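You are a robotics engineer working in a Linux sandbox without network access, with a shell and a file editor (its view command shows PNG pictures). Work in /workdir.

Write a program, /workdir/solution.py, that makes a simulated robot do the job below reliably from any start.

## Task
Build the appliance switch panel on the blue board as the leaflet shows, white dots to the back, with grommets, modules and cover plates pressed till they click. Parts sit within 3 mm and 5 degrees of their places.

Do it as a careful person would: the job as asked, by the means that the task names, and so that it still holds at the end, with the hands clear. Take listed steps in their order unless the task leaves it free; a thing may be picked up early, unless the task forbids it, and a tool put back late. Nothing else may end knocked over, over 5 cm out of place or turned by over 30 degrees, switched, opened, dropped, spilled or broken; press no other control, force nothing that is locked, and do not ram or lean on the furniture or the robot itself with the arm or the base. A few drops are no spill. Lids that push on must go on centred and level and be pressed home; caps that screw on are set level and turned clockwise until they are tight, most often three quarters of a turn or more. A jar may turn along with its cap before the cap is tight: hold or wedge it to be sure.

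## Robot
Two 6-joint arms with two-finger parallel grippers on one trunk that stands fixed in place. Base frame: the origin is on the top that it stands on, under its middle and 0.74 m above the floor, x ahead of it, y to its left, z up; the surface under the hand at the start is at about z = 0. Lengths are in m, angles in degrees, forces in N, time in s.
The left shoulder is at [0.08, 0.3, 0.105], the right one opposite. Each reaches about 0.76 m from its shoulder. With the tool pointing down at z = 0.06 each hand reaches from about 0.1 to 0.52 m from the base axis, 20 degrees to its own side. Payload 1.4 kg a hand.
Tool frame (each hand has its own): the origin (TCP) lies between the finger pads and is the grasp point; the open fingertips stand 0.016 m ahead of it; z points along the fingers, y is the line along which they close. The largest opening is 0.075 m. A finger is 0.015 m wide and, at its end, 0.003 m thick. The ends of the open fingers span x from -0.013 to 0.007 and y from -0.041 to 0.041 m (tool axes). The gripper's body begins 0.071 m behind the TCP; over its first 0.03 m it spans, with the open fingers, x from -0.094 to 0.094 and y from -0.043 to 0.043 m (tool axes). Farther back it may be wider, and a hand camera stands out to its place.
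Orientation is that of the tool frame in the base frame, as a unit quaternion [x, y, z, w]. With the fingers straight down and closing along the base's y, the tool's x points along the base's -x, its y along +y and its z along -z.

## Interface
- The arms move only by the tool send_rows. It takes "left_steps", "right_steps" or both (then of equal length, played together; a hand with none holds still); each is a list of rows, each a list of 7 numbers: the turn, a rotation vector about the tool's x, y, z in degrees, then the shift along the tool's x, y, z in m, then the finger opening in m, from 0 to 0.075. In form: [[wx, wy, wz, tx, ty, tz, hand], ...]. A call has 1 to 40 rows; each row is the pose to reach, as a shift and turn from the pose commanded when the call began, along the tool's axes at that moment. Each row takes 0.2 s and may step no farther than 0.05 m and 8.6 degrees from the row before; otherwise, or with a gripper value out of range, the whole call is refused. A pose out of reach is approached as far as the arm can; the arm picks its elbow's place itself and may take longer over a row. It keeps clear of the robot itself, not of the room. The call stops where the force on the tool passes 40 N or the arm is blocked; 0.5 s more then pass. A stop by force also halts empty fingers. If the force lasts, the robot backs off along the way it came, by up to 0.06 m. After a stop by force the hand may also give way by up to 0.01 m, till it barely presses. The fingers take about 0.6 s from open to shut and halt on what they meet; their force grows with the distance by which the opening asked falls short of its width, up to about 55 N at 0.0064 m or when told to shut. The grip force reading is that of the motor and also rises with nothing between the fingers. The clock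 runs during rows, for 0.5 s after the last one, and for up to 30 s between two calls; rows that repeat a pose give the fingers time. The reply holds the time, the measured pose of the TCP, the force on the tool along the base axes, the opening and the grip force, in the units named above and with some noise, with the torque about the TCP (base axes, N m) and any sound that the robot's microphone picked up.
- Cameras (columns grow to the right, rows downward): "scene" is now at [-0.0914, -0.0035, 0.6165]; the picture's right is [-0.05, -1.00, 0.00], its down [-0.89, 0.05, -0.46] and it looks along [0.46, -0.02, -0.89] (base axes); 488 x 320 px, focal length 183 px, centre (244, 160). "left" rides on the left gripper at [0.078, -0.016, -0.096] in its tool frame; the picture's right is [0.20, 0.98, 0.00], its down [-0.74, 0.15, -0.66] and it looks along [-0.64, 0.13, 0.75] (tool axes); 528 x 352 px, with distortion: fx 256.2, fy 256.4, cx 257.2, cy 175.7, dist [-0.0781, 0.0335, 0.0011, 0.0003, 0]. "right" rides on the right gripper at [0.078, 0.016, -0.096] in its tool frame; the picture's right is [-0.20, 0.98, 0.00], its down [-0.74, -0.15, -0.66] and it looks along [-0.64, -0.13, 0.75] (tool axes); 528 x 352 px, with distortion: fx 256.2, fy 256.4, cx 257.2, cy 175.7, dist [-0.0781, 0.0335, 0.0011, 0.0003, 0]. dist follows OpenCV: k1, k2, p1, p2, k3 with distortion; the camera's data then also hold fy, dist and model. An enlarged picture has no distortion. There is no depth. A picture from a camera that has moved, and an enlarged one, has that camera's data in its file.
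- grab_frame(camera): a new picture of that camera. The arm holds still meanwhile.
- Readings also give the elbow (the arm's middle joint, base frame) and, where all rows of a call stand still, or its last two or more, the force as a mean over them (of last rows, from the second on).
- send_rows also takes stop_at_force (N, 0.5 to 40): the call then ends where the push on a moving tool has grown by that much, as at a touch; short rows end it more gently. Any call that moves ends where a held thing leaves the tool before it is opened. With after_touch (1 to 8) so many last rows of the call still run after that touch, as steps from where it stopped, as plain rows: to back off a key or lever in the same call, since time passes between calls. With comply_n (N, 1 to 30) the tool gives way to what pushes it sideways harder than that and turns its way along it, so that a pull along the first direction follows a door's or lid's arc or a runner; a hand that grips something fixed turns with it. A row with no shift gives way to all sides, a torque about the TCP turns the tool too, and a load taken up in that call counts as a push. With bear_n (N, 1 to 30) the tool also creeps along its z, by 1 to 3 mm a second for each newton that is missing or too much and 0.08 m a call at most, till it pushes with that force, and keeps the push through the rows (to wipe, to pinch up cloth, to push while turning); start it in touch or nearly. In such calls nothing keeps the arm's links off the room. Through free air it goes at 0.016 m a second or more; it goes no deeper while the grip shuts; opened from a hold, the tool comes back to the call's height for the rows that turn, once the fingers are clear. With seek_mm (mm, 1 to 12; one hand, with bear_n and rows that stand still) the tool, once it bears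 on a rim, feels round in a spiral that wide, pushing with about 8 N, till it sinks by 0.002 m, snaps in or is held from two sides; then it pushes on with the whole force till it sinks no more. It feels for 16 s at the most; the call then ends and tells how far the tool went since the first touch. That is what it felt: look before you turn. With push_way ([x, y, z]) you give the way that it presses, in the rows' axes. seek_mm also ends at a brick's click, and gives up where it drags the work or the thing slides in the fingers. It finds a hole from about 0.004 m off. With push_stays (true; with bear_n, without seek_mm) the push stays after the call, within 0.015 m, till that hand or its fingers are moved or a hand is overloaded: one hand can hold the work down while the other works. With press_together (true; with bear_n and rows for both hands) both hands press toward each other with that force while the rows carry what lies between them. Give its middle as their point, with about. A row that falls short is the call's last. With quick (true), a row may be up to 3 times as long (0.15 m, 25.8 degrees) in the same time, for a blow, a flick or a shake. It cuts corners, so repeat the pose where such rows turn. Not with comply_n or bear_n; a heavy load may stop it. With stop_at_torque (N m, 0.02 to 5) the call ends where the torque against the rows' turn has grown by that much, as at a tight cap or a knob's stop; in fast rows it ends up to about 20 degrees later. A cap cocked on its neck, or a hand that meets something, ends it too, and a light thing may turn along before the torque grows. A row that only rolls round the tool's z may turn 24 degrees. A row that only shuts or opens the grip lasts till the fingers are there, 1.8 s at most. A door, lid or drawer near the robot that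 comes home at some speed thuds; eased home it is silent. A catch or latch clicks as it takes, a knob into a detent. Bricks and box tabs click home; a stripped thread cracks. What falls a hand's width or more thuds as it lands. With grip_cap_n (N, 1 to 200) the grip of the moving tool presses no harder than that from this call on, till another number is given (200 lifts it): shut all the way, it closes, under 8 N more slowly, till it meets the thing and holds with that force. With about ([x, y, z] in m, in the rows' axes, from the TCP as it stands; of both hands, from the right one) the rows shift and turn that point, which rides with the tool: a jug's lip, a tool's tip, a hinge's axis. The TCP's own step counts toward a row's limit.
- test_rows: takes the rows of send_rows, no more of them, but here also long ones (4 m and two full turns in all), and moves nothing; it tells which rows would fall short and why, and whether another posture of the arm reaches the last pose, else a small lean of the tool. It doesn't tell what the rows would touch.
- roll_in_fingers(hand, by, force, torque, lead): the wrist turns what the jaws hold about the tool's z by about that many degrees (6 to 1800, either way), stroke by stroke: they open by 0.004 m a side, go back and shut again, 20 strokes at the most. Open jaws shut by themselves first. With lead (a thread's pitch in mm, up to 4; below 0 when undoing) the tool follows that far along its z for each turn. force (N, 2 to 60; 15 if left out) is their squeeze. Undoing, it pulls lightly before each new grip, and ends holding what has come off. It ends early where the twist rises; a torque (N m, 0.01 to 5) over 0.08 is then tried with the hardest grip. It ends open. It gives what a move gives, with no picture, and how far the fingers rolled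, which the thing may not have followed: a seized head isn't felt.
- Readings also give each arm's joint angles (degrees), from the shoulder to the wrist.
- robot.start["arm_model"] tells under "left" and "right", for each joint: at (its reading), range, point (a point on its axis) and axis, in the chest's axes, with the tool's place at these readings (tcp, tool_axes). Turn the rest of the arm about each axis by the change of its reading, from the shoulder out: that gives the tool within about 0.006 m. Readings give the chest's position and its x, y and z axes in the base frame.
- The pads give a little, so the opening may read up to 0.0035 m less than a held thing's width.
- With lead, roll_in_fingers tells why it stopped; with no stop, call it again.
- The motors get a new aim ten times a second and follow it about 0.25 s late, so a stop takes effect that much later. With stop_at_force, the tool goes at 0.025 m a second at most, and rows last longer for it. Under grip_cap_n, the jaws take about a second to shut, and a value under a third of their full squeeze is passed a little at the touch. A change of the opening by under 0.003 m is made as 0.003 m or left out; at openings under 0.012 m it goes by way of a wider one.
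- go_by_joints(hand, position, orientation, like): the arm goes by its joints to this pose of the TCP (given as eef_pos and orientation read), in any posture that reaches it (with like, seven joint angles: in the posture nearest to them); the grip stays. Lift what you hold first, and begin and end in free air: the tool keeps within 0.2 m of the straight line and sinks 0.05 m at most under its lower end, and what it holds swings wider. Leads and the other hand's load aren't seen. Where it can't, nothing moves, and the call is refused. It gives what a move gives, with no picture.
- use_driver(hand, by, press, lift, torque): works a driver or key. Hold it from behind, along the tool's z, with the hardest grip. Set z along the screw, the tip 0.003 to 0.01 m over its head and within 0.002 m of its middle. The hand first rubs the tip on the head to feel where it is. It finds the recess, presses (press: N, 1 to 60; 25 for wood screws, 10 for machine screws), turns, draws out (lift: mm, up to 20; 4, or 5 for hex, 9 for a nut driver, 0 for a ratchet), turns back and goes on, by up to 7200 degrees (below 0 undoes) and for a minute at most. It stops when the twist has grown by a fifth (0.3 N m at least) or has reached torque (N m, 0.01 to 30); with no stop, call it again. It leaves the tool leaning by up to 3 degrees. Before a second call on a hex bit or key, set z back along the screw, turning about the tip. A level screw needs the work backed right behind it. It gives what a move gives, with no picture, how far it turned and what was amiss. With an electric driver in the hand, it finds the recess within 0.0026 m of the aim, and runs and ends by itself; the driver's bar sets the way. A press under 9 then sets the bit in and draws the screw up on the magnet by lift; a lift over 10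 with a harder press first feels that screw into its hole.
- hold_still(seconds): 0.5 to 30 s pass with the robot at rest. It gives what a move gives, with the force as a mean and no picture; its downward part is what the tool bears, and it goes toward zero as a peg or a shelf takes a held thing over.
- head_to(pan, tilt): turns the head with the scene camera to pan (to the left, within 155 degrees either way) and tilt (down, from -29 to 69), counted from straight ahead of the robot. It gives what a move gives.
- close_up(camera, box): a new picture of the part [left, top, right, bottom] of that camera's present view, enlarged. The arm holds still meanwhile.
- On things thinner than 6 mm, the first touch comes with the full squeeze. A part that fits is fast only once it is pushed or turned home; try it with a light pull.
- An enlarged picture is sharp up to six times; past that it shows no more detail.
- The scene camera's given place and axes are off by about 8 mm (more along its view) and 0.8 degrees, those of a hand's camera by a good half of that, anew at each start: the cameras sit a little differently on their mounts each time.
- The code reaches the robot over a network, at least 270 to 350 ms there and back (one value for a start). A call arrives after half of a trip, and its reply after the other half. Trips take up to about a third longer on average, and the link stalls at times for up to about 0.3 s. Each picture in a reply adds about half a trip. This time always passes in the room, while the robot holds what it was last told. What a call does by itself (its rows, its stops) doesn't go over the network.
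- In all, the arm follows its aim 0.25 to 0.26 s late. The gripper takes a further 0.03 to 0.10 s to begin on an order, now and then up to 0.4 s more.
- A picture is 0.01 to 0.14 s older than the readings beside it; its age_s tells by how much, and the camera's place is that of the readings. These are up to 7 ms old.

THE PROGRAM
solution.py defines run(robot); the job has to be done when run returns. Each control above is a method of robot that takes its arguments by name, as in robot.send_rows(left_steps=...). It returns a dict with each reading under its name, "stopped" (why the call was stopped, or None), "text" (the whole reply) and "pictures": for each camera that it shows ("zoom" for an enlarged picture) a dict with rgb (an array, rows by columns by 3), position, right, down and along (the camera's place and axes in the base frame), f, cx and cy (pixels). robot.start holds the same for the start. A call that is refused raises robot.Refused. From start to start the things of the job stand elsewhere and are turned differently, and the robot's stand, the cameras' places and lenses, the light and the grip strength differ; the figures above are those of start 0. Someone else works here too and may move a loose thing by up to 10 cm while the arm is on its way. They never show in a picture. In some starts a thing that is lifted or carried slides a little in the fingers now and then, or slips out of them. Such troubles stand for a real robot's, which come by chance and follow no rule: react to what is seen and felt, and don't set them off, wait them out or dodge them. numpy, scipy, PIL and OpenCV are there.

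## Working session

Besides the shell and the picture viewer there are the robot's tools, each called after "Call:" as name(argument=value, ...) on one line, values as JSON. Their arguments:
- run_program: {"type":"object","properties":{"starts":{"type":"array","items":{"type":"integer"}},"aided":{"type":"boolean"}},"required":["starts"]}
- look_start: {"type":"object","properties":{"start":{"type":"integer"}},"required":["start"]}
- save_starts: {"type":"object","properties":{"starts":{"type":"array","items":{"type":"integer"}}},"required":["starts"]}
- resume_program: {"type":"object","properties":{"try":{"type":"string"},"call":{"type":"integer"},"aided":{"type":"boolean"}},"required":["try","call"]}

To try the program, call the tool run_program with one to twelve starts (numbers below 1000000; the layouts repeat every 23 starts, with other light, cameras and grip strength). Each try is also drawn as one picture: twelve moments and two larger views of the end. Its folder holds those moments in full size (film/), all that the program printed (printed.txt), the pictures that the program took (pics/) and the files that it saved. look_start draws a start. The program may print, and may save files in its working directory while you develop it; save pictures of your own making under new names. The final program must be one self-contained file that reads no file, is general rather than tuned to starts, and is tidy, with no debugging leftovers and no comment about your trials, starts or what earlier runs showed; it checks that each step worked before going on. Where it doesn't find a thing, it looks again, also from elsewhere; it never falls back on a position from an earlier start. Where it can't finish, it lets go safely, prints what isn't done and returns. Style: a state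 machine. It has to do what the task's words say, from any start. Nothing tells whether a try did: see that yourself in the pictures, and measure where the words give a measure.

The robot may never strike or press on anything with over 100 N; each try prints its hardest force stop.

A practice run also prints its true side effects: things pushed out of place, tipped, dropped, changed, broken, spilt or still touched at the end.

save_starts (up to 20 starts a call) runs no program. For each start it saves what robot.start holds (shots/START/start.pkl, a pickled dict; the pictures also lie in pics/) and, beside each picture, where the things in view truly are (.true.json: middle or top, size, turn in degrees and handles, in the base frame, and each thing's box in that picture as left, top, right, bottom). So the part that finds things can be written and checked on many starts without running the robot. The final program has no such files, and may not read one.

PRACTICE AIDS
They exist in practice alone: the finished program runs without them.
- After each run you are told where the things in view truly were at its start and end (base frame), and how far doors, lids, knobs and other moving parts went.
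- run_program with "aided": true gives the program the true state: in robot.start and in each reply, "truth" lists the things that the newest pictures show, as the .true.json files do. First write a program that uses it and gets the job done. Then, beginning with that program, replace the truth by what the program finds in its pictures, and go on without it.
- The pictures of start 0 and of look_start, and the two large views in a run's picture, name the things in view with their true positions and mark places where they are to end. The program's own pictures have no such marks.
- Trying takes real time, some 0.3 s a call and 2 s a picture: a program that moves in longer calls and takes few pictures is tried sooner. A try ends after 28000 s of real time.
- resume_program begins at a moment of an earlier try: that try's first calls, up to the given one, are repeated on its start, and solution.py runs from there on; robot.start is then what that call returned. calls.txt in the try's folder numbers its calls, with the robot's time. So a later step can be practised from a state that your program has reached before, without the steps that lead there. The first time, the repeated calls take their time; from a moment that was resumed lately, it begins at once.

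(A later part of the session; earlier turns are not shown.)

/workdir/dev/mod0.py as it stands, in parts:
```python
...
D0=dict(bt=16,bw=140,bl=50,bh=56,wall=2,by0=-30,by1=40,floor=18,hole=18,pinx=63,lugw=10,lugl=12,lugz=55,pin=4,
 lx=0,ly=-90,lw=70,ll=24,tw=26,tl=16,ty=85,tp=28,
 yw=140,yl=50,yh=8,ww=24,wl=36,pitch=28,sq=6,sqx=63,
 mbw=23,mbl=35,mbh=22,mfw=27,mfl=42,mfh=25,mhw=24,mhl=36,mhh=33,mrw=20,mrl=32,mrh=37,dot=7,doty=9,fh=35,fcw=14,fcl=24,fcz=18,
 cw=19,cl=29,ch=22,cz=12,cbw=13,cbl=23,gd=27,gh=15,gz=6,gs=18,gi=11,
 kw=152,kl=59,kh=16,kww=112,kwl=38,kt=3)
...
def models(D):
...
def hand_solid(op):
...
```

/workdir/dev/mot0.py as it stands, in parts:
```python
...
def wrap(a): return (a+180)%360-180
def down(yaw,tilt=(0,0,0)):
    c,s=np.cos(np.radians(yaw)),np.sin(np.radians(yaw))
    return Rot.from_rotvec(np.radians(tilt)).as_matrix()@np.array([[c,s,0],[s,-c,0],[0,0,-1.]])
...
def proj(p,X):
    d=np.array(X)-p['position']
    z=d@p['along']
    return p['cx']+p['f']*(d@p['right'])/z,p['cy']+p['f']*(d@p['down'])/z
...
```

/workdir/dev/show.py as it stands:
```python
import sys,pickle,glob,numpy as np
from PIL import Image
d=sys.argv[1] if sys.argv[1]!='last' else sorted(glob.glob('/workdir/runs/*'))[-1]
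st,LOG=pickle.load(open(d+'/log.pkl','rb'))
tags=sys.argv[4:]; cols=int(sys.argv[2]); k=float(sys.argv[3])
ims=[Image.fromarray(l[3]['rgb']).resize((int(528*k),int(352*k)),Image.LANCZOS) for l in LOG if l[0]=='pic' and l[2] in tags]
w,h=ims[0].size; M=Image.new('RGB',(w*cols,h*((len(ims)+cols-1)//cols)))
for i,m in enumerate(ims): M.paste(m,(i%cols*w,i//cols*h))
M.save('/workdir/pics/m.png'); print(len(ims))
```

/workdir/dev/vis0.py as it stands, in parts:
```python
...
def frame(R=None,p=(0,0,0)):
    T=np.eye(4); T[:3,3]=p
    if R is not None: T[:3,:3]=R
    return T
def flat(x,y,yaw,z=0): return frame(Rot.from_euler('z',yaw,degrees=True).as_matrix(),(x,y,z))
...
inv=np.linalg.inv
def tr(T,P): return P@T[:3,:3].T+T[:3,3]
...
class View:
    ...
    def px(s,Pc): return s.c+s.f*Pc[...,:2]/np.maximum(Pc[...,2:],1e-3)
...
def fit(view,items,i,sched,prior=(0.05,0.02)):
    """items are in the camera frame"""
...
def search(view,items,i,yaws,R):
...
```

View /workdir/pics/m.png

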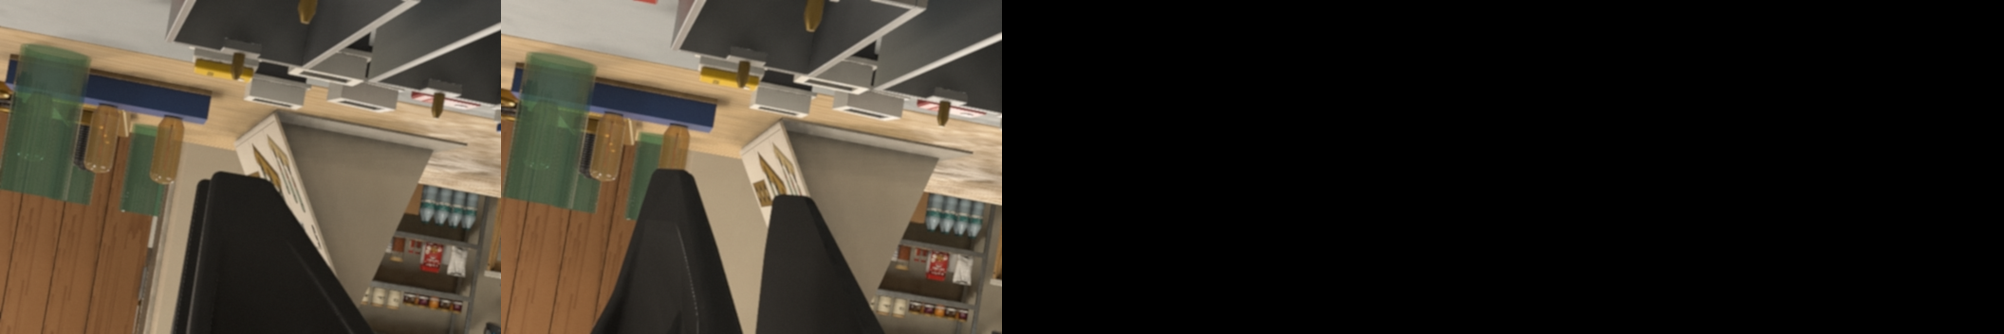

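```bash
cd /workdir; cat > dev/lg.py <<'EOF'
import sys,pickle,glob,numpy as np
np.set_printoptions(precision=4,suppress=True,linewidth=200)
d=sys.argv[1] if sys.argv[1]!='last' else sorted(glob.glob('/workdir/runs/*'))[-1]
st,LOG=pickle.load(open(d+'/log.pkl','rb'))
a,b=(int(sys.argv[2]),int(sys.argv[3])) if len(sys.argv)>2 else (0,None)
for i,l in list(enumerate(LOG))[a:b]:
    if l[0]=='move':
        r=l[5];s=l[1]; print(i,s[0],l[2],np.array(r[s+'_eef_pos']),r[s+'_joint angles'],r[s+'_opening'],r[s+'_contact_force'],r['stopped'] or '')
    else: print(i,l[1],l[2],l[3]['f'])
EOF
python3 dev/lg.py last; python3 dev/show.py last 3 1 x pick
```

```text
0 l [0.3 0.2 0.2] [0.3332 0.2217 0.1705] [16.5, 13.4, 0.0, 79.2, 87.6, 89.7, -4.3] 0.0749 [-0.5, 1.3, -0.3] 
1 l [0.2368 0.0533 0.1495] [0.2933 0.0678 0.1198] [32.1, -12.1, 0.0, 125.3, 29.9, 55.5, -36.3] 0.0749 [2.1, -0.9, 0.8] 
2 l [0.2135 0.0605 0.1497] [0.2678 0.07   0.1202] [32.7, -13.4, 0.0, 125.5, 36.2, 50.4, -46.1] 0.0749 [-1.3, -0.2, -0.9] 
3 r [ 0.3  -0.2   0.15] [ 0.2996 -0.1979  0.1509] [22.4, 7.0, 0.0, 91.2, 81.5, 89.6, 2.2] 0.0749 [1.2, 0.8, 0.9] 
4 r [ 0.3  -0.2   0.15] [ 0.2985 -0.1984  0.1506] [22.5, 7.1, 0.0, 91.3, 81.7, 89.7, 2.3] 0.0304 [0.3, 0.5, -0.7] 
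5 r [ 0.2715 -0.0316  0.1294] [ 0.2711 -0.0309  0.1309] [46.5, 22.2, 0.0, 76.6, 81.2, 89.9, 46.3] 0.0304 [-1.4, -2.5, -0.7] 
6 r [ 0.2704 -0.0307  0.1285] [ 0.271  -0.0293  0.1298] [46.7, 22.1, 0.0, 77.0, 80.7, 90.0, 46.8] 0.0304 [2.5, 2.0, 0.6] 
7 left x 256.2
8 left finger 1119.0
9 r [ 0.2694 -0.0314  0.1287] [ 0.2705 -0.0316  0.1281] [52.8, 25.3, 0.0, 72.8, 81.8, 90.0, -7.3] 0.0304 [0.9, -0.2, 0.2] 
10 r [ 0.2689 -0.0298  0.1306] [ 0.2705 -0.0317  0.128 ] [52.8, 25.3, 0.0, 72.8, 81.8, 90.0, -7.3] 0.0304 [0.1, 1.0, 0.4] 
11 left x 256.2
12 left finger 1119.0
13 r [ 0.3994 -0.3421  0.1226] [ 0.1437 -0.255   0.1207] [30.4, -30.2, 0.0, 127.6, 82.4, 90.1, -4.2] 0.0604 [1.6, -0.4, -0.2] 
14 r [ 0.6567 -0.4311  0.0869] [ 0.2356 -0.5107  0.086 ] [-40.8, 3.0, 0.0, 110.5, 66.6, 90.6, -75.1] 0.0604 [-1.3, 1.7, -0.7] 
15 r [ 0.8221 -0.2644  0.0859] [ 0.472  -0.5349  0.0837] [-24.8, 44.4, 0.0, 52.4, 82.5, 89.6, -109.7] 0.0604 [-5.1, 2.1, -0.9] 
16 right pick 432.1
3
```

View /workdir/pics/m.png

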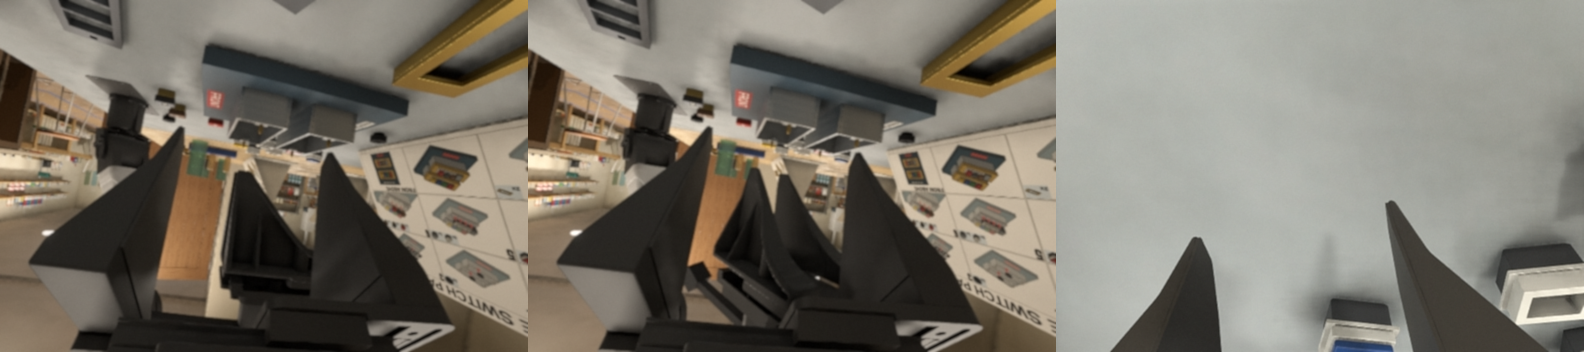

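```bash
cd /workdir; cat > dev/kin0.py <<'EOF'
import numpy as np, cv2
from vis0 import frame, inv, Rot
def rod(v): return cv2.Rodrigues(np.asarray(v,float))[0]
def rotvec(R): return Rot.from_matrix(R[:3,:3]).as_rotvec()
class Chain:
    J=[0,1,3,4,5,6]
    def __init__(s,start,side):
        m=start['arm_model'][side]; c=np.array(start['chest position'])
        s.at=np.radians(m['at'])[s.J]; s.lim=np.radians(m['range'])[s.J]
        s.axis=np.array(m['axis'])[s.J]; s.axis/=np.linalg.norm(s.axis,axis=1,keepdims=True)
        s.point=np.array(m['point'])[s.J]+c
        s.home=frame(Rot.from_matrix(np.array(m['tool_axes']).T).as_matrix(),m['tcp']+c)
    def links(s,q):
        T=np.eye(4); out=[]
        for a,p,d in zip(s.axis,s.point,q-s.at):
            R=rod(a*d); T=T@frame(R,p-R@p); out.append(T)
        return np.array(out)
    def fk(s,q): return s.links(q)[-1]@s.home
    def jac(s,q):
        L=s.links(q); T=L[-1]@s.home
        a=np.einsum('nij,nj->ni',L[:,:3,:3],s.axis); p=np.einsum('nij,nj->ni',L[:,:3,:3],s.point)+L[:,:3,3]
        return T,np.r_[a.T,np.cross(a,T[:3,3]-p).T]
    def ik(s,G,q):
        q=q.copy()
        for _ in range(30):
            T,J=s.jac(q); e=np.r_[rotvec(G[:3,:3]@T[:3,:3].T),G[:3,3]-T[:3,3]]
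            if np.abs(e).max()<2e-6: return q
            d=np.linalg.solve(J.T@J+1e-6*np.eye(6),J.T@e); q+=d*min(1,0.4/np.abs(d).max())
        return None
EOF
python3 - <<'EOF'
import sys,pickle; sys.path.insert(0,'/workdir/dev')
from kin0 import *
from mot0 import down
np.set_printoptions(precision=2,suppress=True,linewidth=200)
st,LOG=pickle.load(open('/workdir/runs/008_start0/log.pkl','rb'))
C=Chain(st,'right')
E=[]
for l in LOG:
    if l[0]=='move':
        r=l[5]; q=np.radians(r['right_joint angles'])[C.J]; T=C.fk(q)
        qc=C.ik(frame(l[3],l[2]),q)
        E.append(np.r_[(T[:3,3]-r['right_eef_pos'])*1e3,np.degrees(rotvec(T[:3,:3]@Rot.from_quat(r['right_orientation']).as_matrix().T)),np.degrees(qc-q)])
E=np.array(E);print(E.mean(0),E.std(0),sep='\n'); print(E[::3,6:])
st,LOG=pickle.load(open('/workdir/runs/009_start0/log.pkl','rb'))
for i in (0,9): print([x for x in LOG[i][5]['text'].split('\n') if not x.startswith(('left_','right_','chest','head'))])
for r in (.09,.11,.14,.2,.3,.36,.4,.42,.45,.48):
    o=[]
    for z in (.02,.05,.1,.13,.16):
        q=C.ik(frame(down(180),[.06+r,-.3,z]),C.at); o.append(None if q is None else np.round(np.degrees(q[1:4])).astype(int).tolist())
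    print(r,o)
EOF
```

```text
Traceback (most recent call last):
  File "<stdin>", line 12, in <module>
TypeError: unsupported operand type(s) for -: 'NoneType' and 'float'
```

```bash
cd /workdir; python3 - <<'EOF'
import sys,pickle; sys.path.insert(0,'/workdir/dev')
from kin0 import *
from mot0 import down
np.set_printoptions(precision=2,suppress=True,linewidth=200)
st,LOG=pickle.load(open('/workdir/runs/008_start0/log.pkl','rb'))
C=Chain(st,'right')
E=[]
for l in LOG:
    if l[0]=='move':
        r=l[5]; q=np.radians(r['right_joint angles'])[C.J]; T=C.fk(q)
        qc=C.ik(frame(l[3],l[2]),q)
        if qc is None: print('none',l[2],np.degrees(q)); continue
        E.append(np.r_[(T[:3,3]-r['right_eef_pos'])*1e3,np.degrees(rotvec(T[:3,:3]@Rot.from_quat(r['right_orientation']).as_matrix().T)),np.degrees(qc-q),np.degrees(q)])
E=np.array(E);print(E.mean(0)[:6],E.std(0)[:6],sep='\n'); print(E[::2])
st,LOG=pickle.load(open('/workdir/runs/009_start0/log.pkl','rb'))
for i in (0,9): print([x for x in LOG[i][5]['text'].split('\n') if not x.startswith(('left_','right_','chest','head'))])
for r in (.09,.11,.14,.2,.3,.36,.4,.42,.45,.48):
    o=[]
    for z in (.02,.05,.1,.13,.16):
        q=C.ik(frame(down(180),[.06+r,-.3,z]),C.at); o.append(None if q is None else np.round(np.degrees(q[1:4])).astype(int).tolist())
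    print(r,o)
EOF
```

```text
none [0.34 0.04 0.11] [58.7 44.2 47.8 87.3 90.1 -5.4]
none [0.4  0.04 0.11] [58.2 44.8 47.1 87.5 90.1 -5.9]
[-0.24  0.05  0.1   0.02  0.   -0.01]
[0.18 0.21 0.22 0.06 0.07 0.06]
[[ -0.32  -0.3    0.42  -0.04  -0.09  -0.1    0.19   0.12  -0.39   0.48   0.4   -0.21  11.6   10.5   85.4   83.9   89.6   -8.  ]
 [ -0.43  -0.11  -0.06   0.04   0.04   0.09  -0.04   0.92  -1.1    0.65   0.19   0.27  53.4   33.6   62.1   84.2   90.     3.4 ]
 [ -0.25   0.41  -0.18   0.04   0.09   0.03   0.05  -0.66   0.83  -0.67   0.61   0.03  66.6    1.    89.9   70.8  125.8   60.5 ]
 [ -0.13   0.21   0.3    0.02  -0.03   0.06   0.25   0.24   0.03   0.02   0.27  -0.05  75.1    8.5   87.6   71.8  128.4  -19.1 ]
 [ -0.56   0.08  -0.05   0.06   0.09   0.03  -0.29  -0.15  -0.25  -0.2   -0.3   -0.    65.7   -3.9   95.6   69.7  125.8   89.6 ]
 [ -0.3   -0.02   0.02   0.01  -0.13   0.04  -0.13   0.09   0.19  -0.34  -0.29  -0.24  59.1   21.6   91.    67.4   90.2    9.  ]
 [  0.01   0.35   0.29   0.15  -0.09   0.04  -0.13   0.09   0.29  -0.34  -0.19  -0.24  59.1   21.6   90.9   67.4   90.1    9.  ]
 [ -0.24   0.03   0.03   0.06  -0.04   0.04  -0.13   0.09   0.19  -0.34  -0.19  -0.24  59.1   21.6   91.    67.4   90.1    9.  ]
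 [ -0.04  -0.04   0.11   0.09  -0.07   0.06  -0.13   0.05  -0.03  -0.02  -0.1   -0.24  38.4   13.7   89.6   76.7   90.1  -51.5 ]
 [ -0.24  -0.01  -0.13   0.03  -0.02  -0.01  -0.01   0.6   -0.79   0.41   0.2    0.49  27.2   25.1   74.8   79.9   89.8    6.7 ]
 [ -0.23   0.29  -0.17   0.05   0.07  -0.06  -0.17  -0.44   0.31  -0.16   0.     0.22  22.4    2.1  104.    74.2   90.    72.  ]
 [ -0.09   0.16   0.31  -0.01  -0.01  -0.04   0.39   0.15  -0.05   0.     0.    -0.11  47.4   24.1   76.    79.8   90.   -62.1 ]
 [ -0.22   0.26   0.31  -0.01   0.04  -0.05  -0.07   0.53  -0.5    0.28  -0.1    0.22  -4.1   29.5   73.1   77.1   90.1   -4.4 ]
 [ -0.37   0.44  -0.03   0.01  -0.02  -0.     0.04  -0.45   0.4   -0.24   0.1   -0.26  11.2   12.1   94.8   73.4   89.9  -68.5 ]
 [ -0.29   0.2    0.43   0.01  -0.08   0.01  -0.01  -0.12   0.06  -0.13   0.     0.49 -28.7   15.5   92.6   72.1   90.    60.8 ]
 [ -0.07  -0.1    0.23   0.06  -0.05  -0.12   0.18  -0.2    0.24   0.26   0.    -0.12  49.1  -18.1  125.1   72.7   90.   -50.6 ]
 [ -0.08   0.39   0.32   0.13  -0.09   0.05   0.13   0.66  -0.45   0.1    0.     0.23  67.8   30.8   70.5   78.4   90.    -2.3 ]]
['clock: 1.5', 'left hand out of reach, approached as far as the arm can: row 4 (row 4: joint 4 at its end (1 is at the shoulder); short by 0.017 m and 3.0 degrees)', "left joints allow a turn about the tool's z of: [120.0, -130.0]"]
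['clock: 16.1', 'right hand out of reach, approached as far as the arm can: row 9 (row 9: the arm would meet the other arm; short by 0.0 m and 7.0 degrees)', "right joints allow a turn about the tool's z of: [130.0, 0.0]"]
0.09 [[-29, 150, 59], [-31, 144, 67], [-31, 133, 79], [-31, 126, 85], [-29, 118, 91]]
0.11 [[-23, 147, 56], [-25, 141, 64], [-27, 131, 76], [-26, 123, 83], [-25, 116, 89]]
0.14 [[-15, 142, 53], [-17, 137, 61], [-19, 126, 73], [-19, 119, 80], [-19, 112, 86]]
0.2 [[-1, 130, 51], [-3, 125, 58], [-6, 116, 70], [-6, 109, 77], [-6, 102, 84]]
0.3 [[20, 106, 55], [18, 101, 61], [16, 92, 72], [16, 85, 79], [17, 77, 86]]
0.36 [[32, 87, 61], [31, 82, 67], [30, 72, 78], [31, 64, 85], [33, 54, 93]]
0.4 [[42, 72, 67], [41, 66, 73], [41, 54, 85], [44, 42, 94], None]
0.42 [[47, 62, 71], [47, 56, 77], [49, 40, 91], None, None]
0.45 [[57, 44, 79], [59, 33, 88], None, None, None]
0.48 [None, None, None, None, None]
```

```bash
cd /workdir; cat > dev/mot1.py <<'EOF'
import numpy as np, pickle
from kin0 import *
from mot0 import down, proj, wrap
LOG=[]
def gap(A,B): return np.linalg.norm(A[:3,3]-B[:3,3]),np.degrees(np.linalg.norm(rotvec(A[:3,:3].T@B[:3,:3])))
def pose(p,yaw,pitch=0): return frame(down(yaw)@rod([0,np.radians(pitch),0]),p)
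def up(T,h): return frame(None,(0,0,h))@T
class Arm:
    def __init__(s,robot,side):
        s.robot=robot;s.side=side;s.r=robot.start;s.C=Chain(robot.start,side)
        s.aim=s.T; s.open=s.r[side+'_opening']
    T=property(lambda s:frame(Rot.from_quat(s.r[s.side+'_orientation']).as_matrix(),s.r[s.side+'_eef_pos']))
    p=property(lambda s:s.T[:3,3])
    q=property(lambda s:np.radians(s.r[s.side+'_joint angles'])[s.C.J])
    def solve(s,G,margin=3):
        d=G[:3,3]-s.C.point[0]; q=s.C.at.copy(); sg=s.C.axis[0,2]
        th=np.arctan2(d[1],d[0]); q[0]=th*sg; q[1:4]=np.radians([15,90,75])
        q[5]=np.radians(wrap(np.degrees(th-np.arctan2(G[1,0],G[0,0]))+180))*sg
        q=s.C.ik(G,q)
        if q is not None and (q>s.C.lim[:,0]+np.radians(margin)).all() and (q<s.C.lim[:,1]-np.radians(margin)).all(): return q
    def lean(s,G):
        d=G[:3,3]-s.C.point[0]; ax=np.cross(d*[1,1,0],[0,0,1]); ax/=np.linalg.norm(ax)
        for b in range(0,46,2):
            H=frame(rod(ax*np.radians(b))@G[:3,:3],G[:3,3])
            if s.solve(H) is not None: return H
        raise Exception('unreachable %s'%G)
    def send(s,poses,opening=None,**k):
        if opening is not None: s.open=opening
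        for i in range(0,len(poses),40):
            P=poses[i:i+40]; A=inv(s.aim)
            rows=[[*map(float,np.degrees(rotvec(A@T))),*map(float,(A@T)[:3,3]),float(s.open)] for T in P]
            s.r=s.robot.send_rows(**{s.side+'_steps':rows},**k); s.aim=P[-1]
            LOG.append(('move',s.side,s.aim[:3,3],s.aim[:3,:3],k,{a:b for a,b in s.r.items() if a!='pictures'}))
            extra=[x for x in s.r['text'].split('\n') if not x.startswith(('left_','right_','chest','head','clock','left joints','right joints'))]
            if extra: print('  >>',extra)
            if s.r['stopped'] or 'out of reach' in s.r['text']: s.aim=s.T; break
        return s.r
    def line(s,G,opening=None,step=0.03,hold=0,**k):
        d,a=gap(s.aim,G); n=int(max(d/step,a/7.5))+1; w=rotvec(s.aim[:3,:3].T@G[:3,:3])
        P=[frame(s.aim[:3,:3]@rod(w*i/n),s.aim[:3,3]+(G[:3,3]-s.aim[:3,3])*i/n) for i in range(1,n+1)]
        return s.send(P+[P[-1]]*hold,opening,**k)
    def swing(s,G,opening=None):
        G=s.lean(G); a,b=s.C.ik(s.aim,s.q),s.solve(G); n=1
        while True:
            P=[s.C.fk(a+(b-a)*i/n) for i in range(n+1)]
            if all(gap(x,y)[0]<0.04 and gap(x,y)[1]<8 for x,y in zip(P,P[1:])): break
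            n+=1
        return s.send(P[1:],opening)
    def go(s,G,it=1,**k):
        for i in range(it):
            T=s.T; s.line(frame(G[:3,:3]@T[:3,:3].T@s.aim[:3,:3],s.aim[:3,3]+G[:3,3]-T[:3,3]),**k)
    def grip(s,o,n=4,**k): return s.send([s.aim]*n,o,**k)
    def pic(s,box=None,cam=None,tag=''):
        cam=cam or s.side
        r=s.robot.grab_frame(camera=cam) if box is None else s.robot.close_up(camera=cam,box=[int(b) for b in box])
        p=r['pictures'][cam if box is None else 'zoom']
        LOG.append(('pic',cam,tag,p,{a:b for a,b in s.r.items() if a!='pictures'},r.get('truth')))
        return p
def save(robot):
    pickle.dump((robot.start,LOG),open('log.pkl','wb'))
EOF
cat > solution.py <<'EOF'
import sys; sys.path.insert(0,'/workdir/dev')
from mot1 import *
from mod0 import *
def run(robot):
    A=Arm(robot,'right'); L=Arm(robot,'left')
    D=dict(D0); D.update(mbh=21,mfh=23,mhh=31,mbw=24,cl=28,cw=18.5)
    M=models(D)
    def side(tag,yaws,h=40,dz=-0.02):
        for yaw in yaws:
            A.swing(pose([0.24,-0.07,0.135],yaw))
            p=L.pic(tag='x'); u,v=proj(p,A.p+[0,0,dz]); L.pic([u-h*1.5,v-h,u+h*1.5,v+h],tag=tag)
    def pick(k,x,y,yaw,z,psi):
        A.swing(pose([x,y,0.13],psi),opening=0.06)
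        A.go(pose([x,y,0.085 if k!='grommet' else 0.065],psi,0 if k!='grommet' else -8))
        T=flat(x,y,yaw)
        for i in range(2):
            v=View(A.pic([114,20,414,220],tag='pick'))
            items=[(M[k],inv(v.T)@T),(hand_solid(0.06),inv(v.T)@A.T)]
            items[0]=(M[k],search(v,items,0,[-6,-3,0,3,6],40))
            Mo,sc=fit(v,items,0,[1.5,1,.7,.5],(0.03,0.01)); T=v.T@Mo
            print(k,sc,T[:3,3],T[:3,2])
            G=T@pose([0,0,z],psi-yaw,0 if k!='grommet' else -8)
            A.go(up(G,0.035 if i==0 else 0.02),it=2)
        A.go(G,it=2); at=A.T
        A.pic([164,110,364,240],tag='pre')
        A.grip(0.0,grip_cap_n=25); print(A.r['right_opening'],A.r['right_grip_force'])
        A.line(A.lean(up(A.aim,0.1))); A.pic([164,110,364,240],tag='held')
        return at
    def put(at):
        A.swing(up(at,0.1)); A.line(up(at,0.02));A.go(up(at,0.02)); A.go(at); A.grip(0.06); A.line(A.lean(up(at,0.1)))
    try:
        L.swing(pose([0.25,0.2,0.15],150))
        L.swing(pose([0.24,0.09,0.10],90,-49)); print(L.p,L.q)
        A.swing(pose([0.3,-0.2,0.15],200))
        A.grip(0.03); side('finger',[180,270],h=45,dz=0.015)
        at=pick('switch',0.401,-0.344,-95,0.045,265); side('switch',[180,270],h=30); put(at)
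        at=pick('carrier',0.227,-0.284,-89,0.030,271); side('carrier',[180,270],h=30); put(at)
        at=pick('grommet',0.5,-0.19,-88,0.024,200); side('grommet',[180],h=30); put(at)
    finally: save(robot)
EOF
```

```text
(no output)
```

Call:
run_program(starts=[0])

```text
start 0: the program ran to its end; ended at 121 s after 85 calls; force stops 0; side effects: none; picture: runs/010_start0/film.png
truly, at the start (base frame, m): blue mounting board middle [0.323, -0.138, 0.033], turned -93.0 degrees; grid yoke middle [0.131, 0.005, 0.004], turned -109.0 degrees; grid yoke middle [0.287, 0.116, 0.004], turned -114.0 degrees; brown fuse carrier middle [0.158, -0.27, 0.011], turned -90.0 degrees; black fuse carrier middle [0.151, -0.201, 0.011], turned -94.0 degrees; red fuse carrier middle [0.227, -0.284, 0.011], turned -89.0 degrees; brass cover plate middle [0.406, 0.078, 0.008], turned -84.0 degrees; cable grommet middle [0.5, -0.19, 0.008], turned -88.0 degrees; brass cover plate middle [0.496, 0.121, 0.008], turned -90.0 degrees; red switch module middle [0.401, -0.344, 0.019], turned -95.0 degrees; green switch module middle [0.293, -0.283, 0.019], turned -110.0 degrees; blue switch module middle [0.475, -0.418, 0.019], turned -118.0 degrees; yellow switch module middle [0.286, -0.397, 0.019], turned -88.0 degrees; grey blank module middle [0.405, -0.278, 0.018], turned -84.0 degrees; white fuse module middle [0.336, -0.347, 0.018], turned -92.0 degrees; white fuse module middle [0.373, -0.428, 0.018], turned -101.0 degrees
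truly, at the end (base frame, m): blue mounting board middle [0.353, -0.142, 0.033], turned -94.0 degrees; grid yoke middle [0.131, 0.005, 0.004], turned -109.0 degrees; grid yoke middle [0.287, 0.116, 0.004], turned -114.0 degrees; brown fuse carrier middle [0.158, -0.27, 0.011], turned -90.0 degrees; black fuse carrier middle [0.151, -0.201, 0.011], turned -94.0 degrees; red fuse carrier middle [0.231, -0.282, 0.011], turned -88.0 degrees; brass cover plate middle [0.406, 0.078, 0.008], turned -84.0 degrees; cable grommet middle [0.504, -0.196, 0.008], turned -91.0 degrees; brass cover plate middle [0.496, 0.121, 0.008], turned -90.0 degrees; red switch module middle [0.407, -0.346, 0.019], turned -94.0 degrees; green switch module middle [0.293, -0.283, 0.019], turned -110.0 degrees; yellow switch module middle [0.286, -0.397, 0.019], turned -88.0 degrees; grey blank module middle [0.405, -0.278, 0.018], turned -84.0 degrees; white fuse module middle [0.373, -0.428, 0.018], turned -101.0 degrees; white fuse module middle [0.327, -0.492, 0.018], turned -93.0 degrees; switch panel leaflet middle [0.652, -0.136, 0.133], turned -90.0 degrees
[0.2407 0.0908 0.0992] [ 0.56199602 -0.35953783  2.35619449  0.60039326  0.88488193 -0.7993608 ]
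switch 0.8039716292982727 [ 0.41000192 -0.33988417 -0.00449   ] [-0.02713795 -0.02188582  0.99939209]
switch 0.806081509961513 [ 0.41001765 -0.33965494 -0.00437699] [-0.02989967 -0.02591578  0.99921688]
0.0353 26.3
carrier 0.8065095426848723 [ 0.23471642 -0.2788063  -0.00297341] [-0.01019355 -0.01558927  0.99982652]
carrier 0.8116276858798352 [ 0.23440378 -0.2786678  -0.00342786] [-0.00244583 -0.02135139  0.99976904]
0.0285 20.8
grommet 0.8032251580948125 [ 0.50731177 -0.19330892 -0.0038304 ] [-0.00952138 -0.00162549  0.99995335]
grommet 0.8086665045665395 [ 0.50735613 -0.19216848 -0.00350536] [-0.01793981 -0.00565256  0.99982309]
0.0243 20.7
```

```bash
cd /workdir; python3 dev/show.py last 4 0.95 finger switch carrier grommet held
```

```text
10
```

View /workdir/pics/m.png

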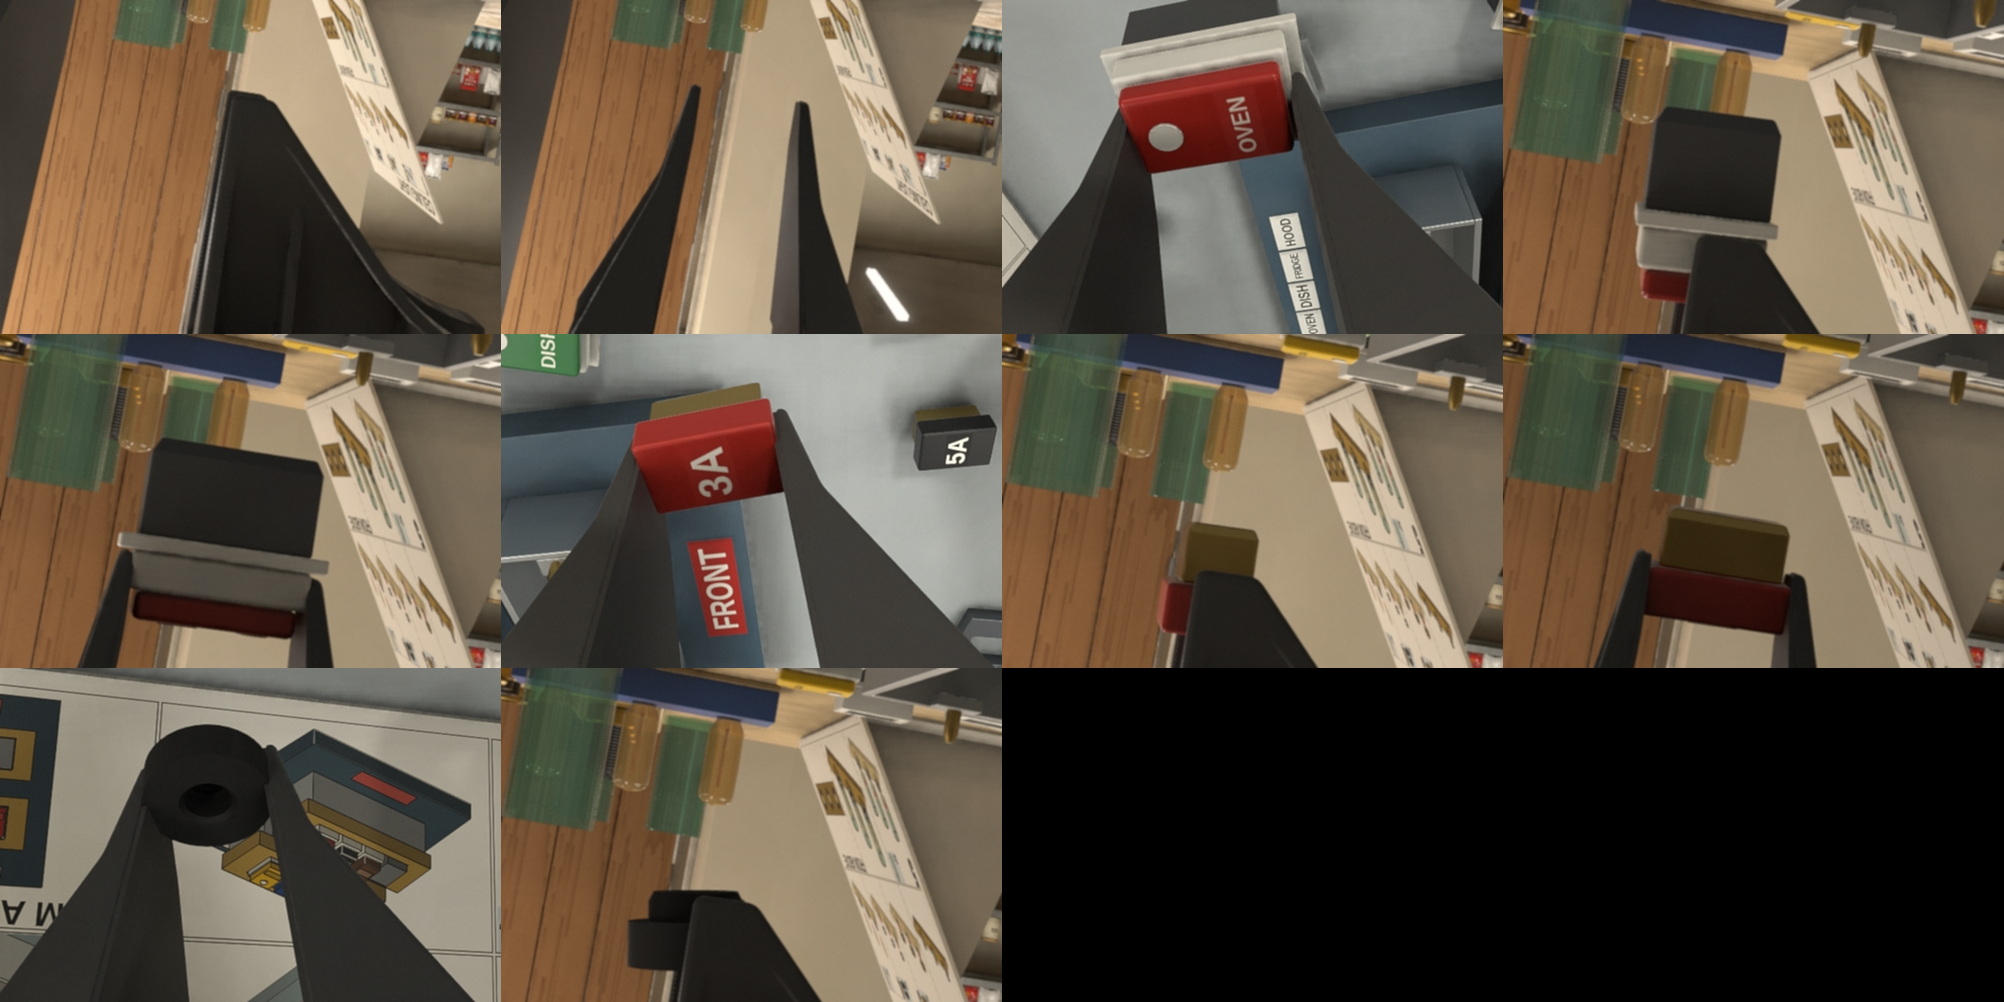

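```bash
cd /workdir; d=runs/010_start0; ls $d/film; python3 - <<'EOF'
from PIL import Image
import glob
fs=sorted(glob.glob('/workdir/runs/010_start0/film/*.png'))
im=[Image.open(f) for f in fs]; print(im[0].size)
w,h=im[0].size
M=Image.new('RGB',(4*400,3*280))
for i,m in enumerate(im): M.paste(m.crop((int(w*.35),int(h*.12),int(w*.8),int(h*.6))).resize((400,280),Image.LANCZOS),(i%4*400,i//4*280))
M.save('/workdir/pics/m.png')
EOF
python3 dev/lg.py last | awk 'NR>8' | grep ' r ' | cut -c1-150 | awk '{print}' | sed -n '1,70p' | cut -d']' -f2,4,5 | tr '\n' ';' | cut -c1-3500
```

```text
00_0s.png
01_10s.png
02_22s.png
03_27s.png
04_41s.png
05_52s.png
06_63s.png
07_77s.png
08_91s.png
09_97s.png
10_111s.png
11_121s.png
(640, 400)
 [ 0.4    -0.3456  0.129 ] 0.0604 [0.5, -0.2, 0.1] ; [ 0.4031 -0.3444  0.0878] 0.0604 [0.4, 0.3, 1.1] ; [ 0.408  -0.3416  0.0746] 0.0604 [3.6, 1.1, 1.2] ; [ 0.408  -0.3402  0.0742] 0.0604 [0.4, -0.7, 0.5] ; [ 0.4091 -0.3401  0.0621] 0.0604 [2.3, 0.6, 1.1] ; [ 0.4094 -0.3407  0.0608] 0.0604 [2.7, -0.3, 0.8] ; [ 0.4072 -0.3394  0.04  ] 0.0604 [-2.9, 0.2, -0.1] ; [ 0.4086 -0.3406  0.0404] 0.0604 [1.5, -0.5, -0.2] ; [ 0.4088 -0.3403  0.0403] 0.0353 [-0.7, 1.3, -0.2] ; [ 0.4074 -0.3417  0.1358] 0.0353 [-1.3, 0.5, -1.3] ; [ 0.2404 -0.0682  0.1351] 0.0353 [1.2, 1.1, -0.4] ; [ 0.2401 -0.0705  0.1359] 0.0353 [-0.7, 0.1, -0.6] ; [ 0.4088 -0.3429  0.1398] 0.0353 [1.3, 0.5, 1.0] ; [ 0.4089 -0.3418  0.062 ] 0.0353 [-0.6, -0.2, 0.0] ; [ 0.4085 -0.3406  0.0601] 0.0353 [0.9, 1.0, -0.2] ; [ 0.408  -0.3404  0.0401] 0.0353 [0.0, -0.2, 0.9] ; [ 0.4083 -0.3404  0.0399] 0.06 [-0.2, -0.3, 0.6] ; [ 0.408  -0.3417  0.1394] 0.06 [-3.3, -0.8, -1.0] ; [ 0.2272 -0.2841  0.1323] 0.06 [1.5, -0.6, 1.5] ; [ 0.2257 -0.2837  0.0844] 0.06 [0.3, 0.6, 0.1] ; [ 0.2344 -0.279   0.0616] 0.06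 [-0.3, -0.6, 0.3] ; [ 0.2349 -0.2795  0.0615] 0.06 [1.0, -0.2, 0.7] ; [ 0.2349 -0.2799  0.0476] 0.06 [0.3, 0.0, 0.6] ; [ 0.2346 -0.2794  0.0465] 0.06 [2.0, -1.1, -0.1] ; [ 0.2344 -0.2781  0.0265] 0.06 [1.1, 0.6, 0.8] ; [ 0.2337 -0.2796  0.0257] 0.06 [-1.0, -0.2, -0.3] ; [ 0.2345 -0.2794  0.0254] 0.0285 [-0.6, 0.7, -0.2] ; [ 0.2342 -0.281   0.1219] 0.0285 [-0.7, 0.1, -0.1] ; [ 0.2404 -0.0709  0.135 ] 0.0285 [-1.4, -1.5, -1.5] ; [ 0.2408 -0.0704  0.1353] 0.0281 [0.8, 1.7, 0.6] ; [ 0.2348 -0.2794  0.1259] 0.0281 [0.1, 0.8, 1.0] ; [ 0.235  -0.2801  0.0465] 0.0281 [-0.2, 0.2, 0.9] ; [ 0.2328 -0.2791  0.0451] 0.0281 [0.1, -0.3, 0.4] ; [ 0.2324 -0.2797  0.0263] 0.0285 [-1.1, -0.1, 2.4] ; [ 0.2322 -0.2797  0.0258] 0.0604 [0.1, -0.7, 0.9] ; [ 0.2324 -0.2789  0.1244] 0.0604 [-1.0, -0.9, -1.2] ; [ 0.4979 -0.1876  0.1325] 0.0604 [1.1, 0.6, 0.3] ; [ 0.5014 -0.1909  0.0673] 0.0604 [-1.0, 0.9, 0.9] ; [ 0.5071 -0.1941  0.0538] 0.0604 [-2.1, -0.3, -0.2] ; [ 0.5076 -0.1939  0.0543] 0.0604 [2.0, 0.5, 0.6] ; [ 0.5067 -0.1921  0.0367] 0.0604 [5.4, 1.2, 0.8] ; [ 0.507  -0.1938  0.0388] 0.0604 [-3.5, 0.0, -1.8] ; [ 0.509  -0.192   0.0287] 0.0604 [-0.9, 0.8, 1.3] ; [ 0.5075 -0.1924  0.0237] 0.0604 [-0.7, 0.2, 2.2] ; [ 0.5059 -0.1928  0.0177] 0.0243 [-2.0, -1.4, 0.6] ; [ 0.5058 -0.1912  0.1168] 0.0243 [-4.5, -0.9, -2.5] ; [ 0.2416 -0.0689  0.1342] 0.0243 [1.3, 0.9, 0.8] ; [ 0.5077 -0.1926  0.1263] 0.0243 [-5.2, -1.2, -2.8] ; [ 0.5081 -0.1918  0.044 ] 0.0243 [-2.3, -1.9, 0.0] ; [ 0.5075 -0.1931  0.0411] 0.0243 [3.3, 0.8, 0.0] ; [ 0.5083 -0.1931  0.0274] 0.0243 [-0.6, -0.4, 0.8] ; [ 0.5075 -0.1928  0.0249] 0.06 [1.1, 0.4, 0.9] ; [ 0.5078 -0.1922  0.1247] 0.06 [4.9, 0.6, 1.7] ;
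```

View /workdir/pics/m.png

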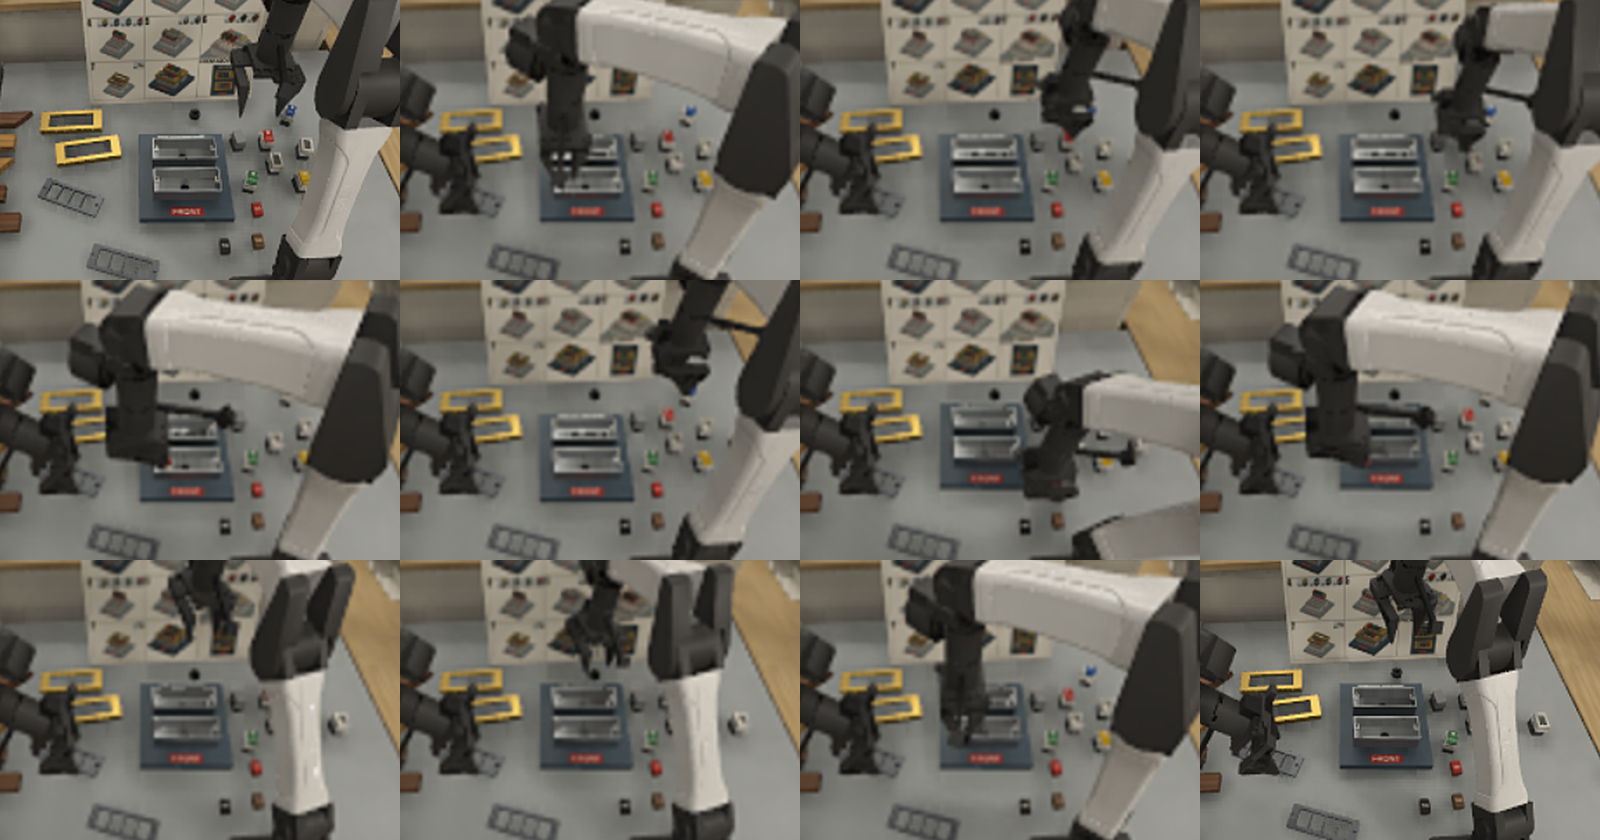

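```bash
cd /workdir; python3 - <<'EOF'
import sys,pickle; sys.path.insert(0,'/workdir/dev')
from vis0 import *
from PIL import Image
st,LOG=pickle.load(open('/workdir/runs/010_start0/log.pkl','rb'))
out=[]
R=None
for l in LOG:
    if l[0]=='move' and l[1]=='right': r=l[5]
    if l[0]=='pic' and l[2] in('finger','switch','carrier','grommet'):
        v=View(l[3]); T=frame(Rot.from_quat(r['right_orientation']).as_matrix(),r['right_eef_pos'])
        M=inv(v.T)@T
        alongy=abs(M[2,1])>abs(M[2,0])
        k=8 if l[2]!='finger' else 6
        a=(np.arange(480)-240)/k*1e-3; b=(np.arange(480)-240)/k*1e-3+(0.018 if l[2]!='finger' else -0.015)
        A,B=np.meshgrid(a,b)
        P=np.stack([A,0*A,B] if alongy else [0*A,A,B],-1)
        u=v.px(tr(M,P)).astype(np.float32)
        im=cv2.remap(v.rgb,u[...,0],u[...,1],cv2.INTER_CUBIC); im=(255*(im/255.)**0.6).astype(np.uint8)
        for i in range(0,480,5*k):
            im[i,::4]=(0,255,255); im[::4,i]=(0,255,255)
        out.append(im); print(l[2],alongy,M[:3,3],M[2,:3])
out.append(out[0]*0)
Image.fromarray(np.vstack([np.hstack(out[:4]),np.hstack(out[4:8])])).save('/workdir/pics/m.png')
EOF
```

```text
finger True [-0.03034755  0.03157748  0.28505689] [-0.1349978  -0.9907268   0.01536208]
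finger False [-0.02923815  0.03136185  0.28531228] [ 0.98921893 -0.14525635  0.01861457]
switch True [-0.02791316  0.03191795  0.28235876] [-0.13763049 -0.99035527  0.01594628]
switch False [-0.02861479  0.03263738  0.2845842 ] [ 0.98854989 -0.14984946  0.01772693]
carrier True [-0.02767191  0.03230953  0.28500916] [-0.13845484 -0.99022315  0.01698159]
carrier False [-0.02719624  0.0326474   0.28457367] [ 0.98879502 -0.14853448  0.01489704]
grommet True [-0.02580272  0.03157161  0.28325485] [-0.13366601 -0.99089703  0.01601503]
```

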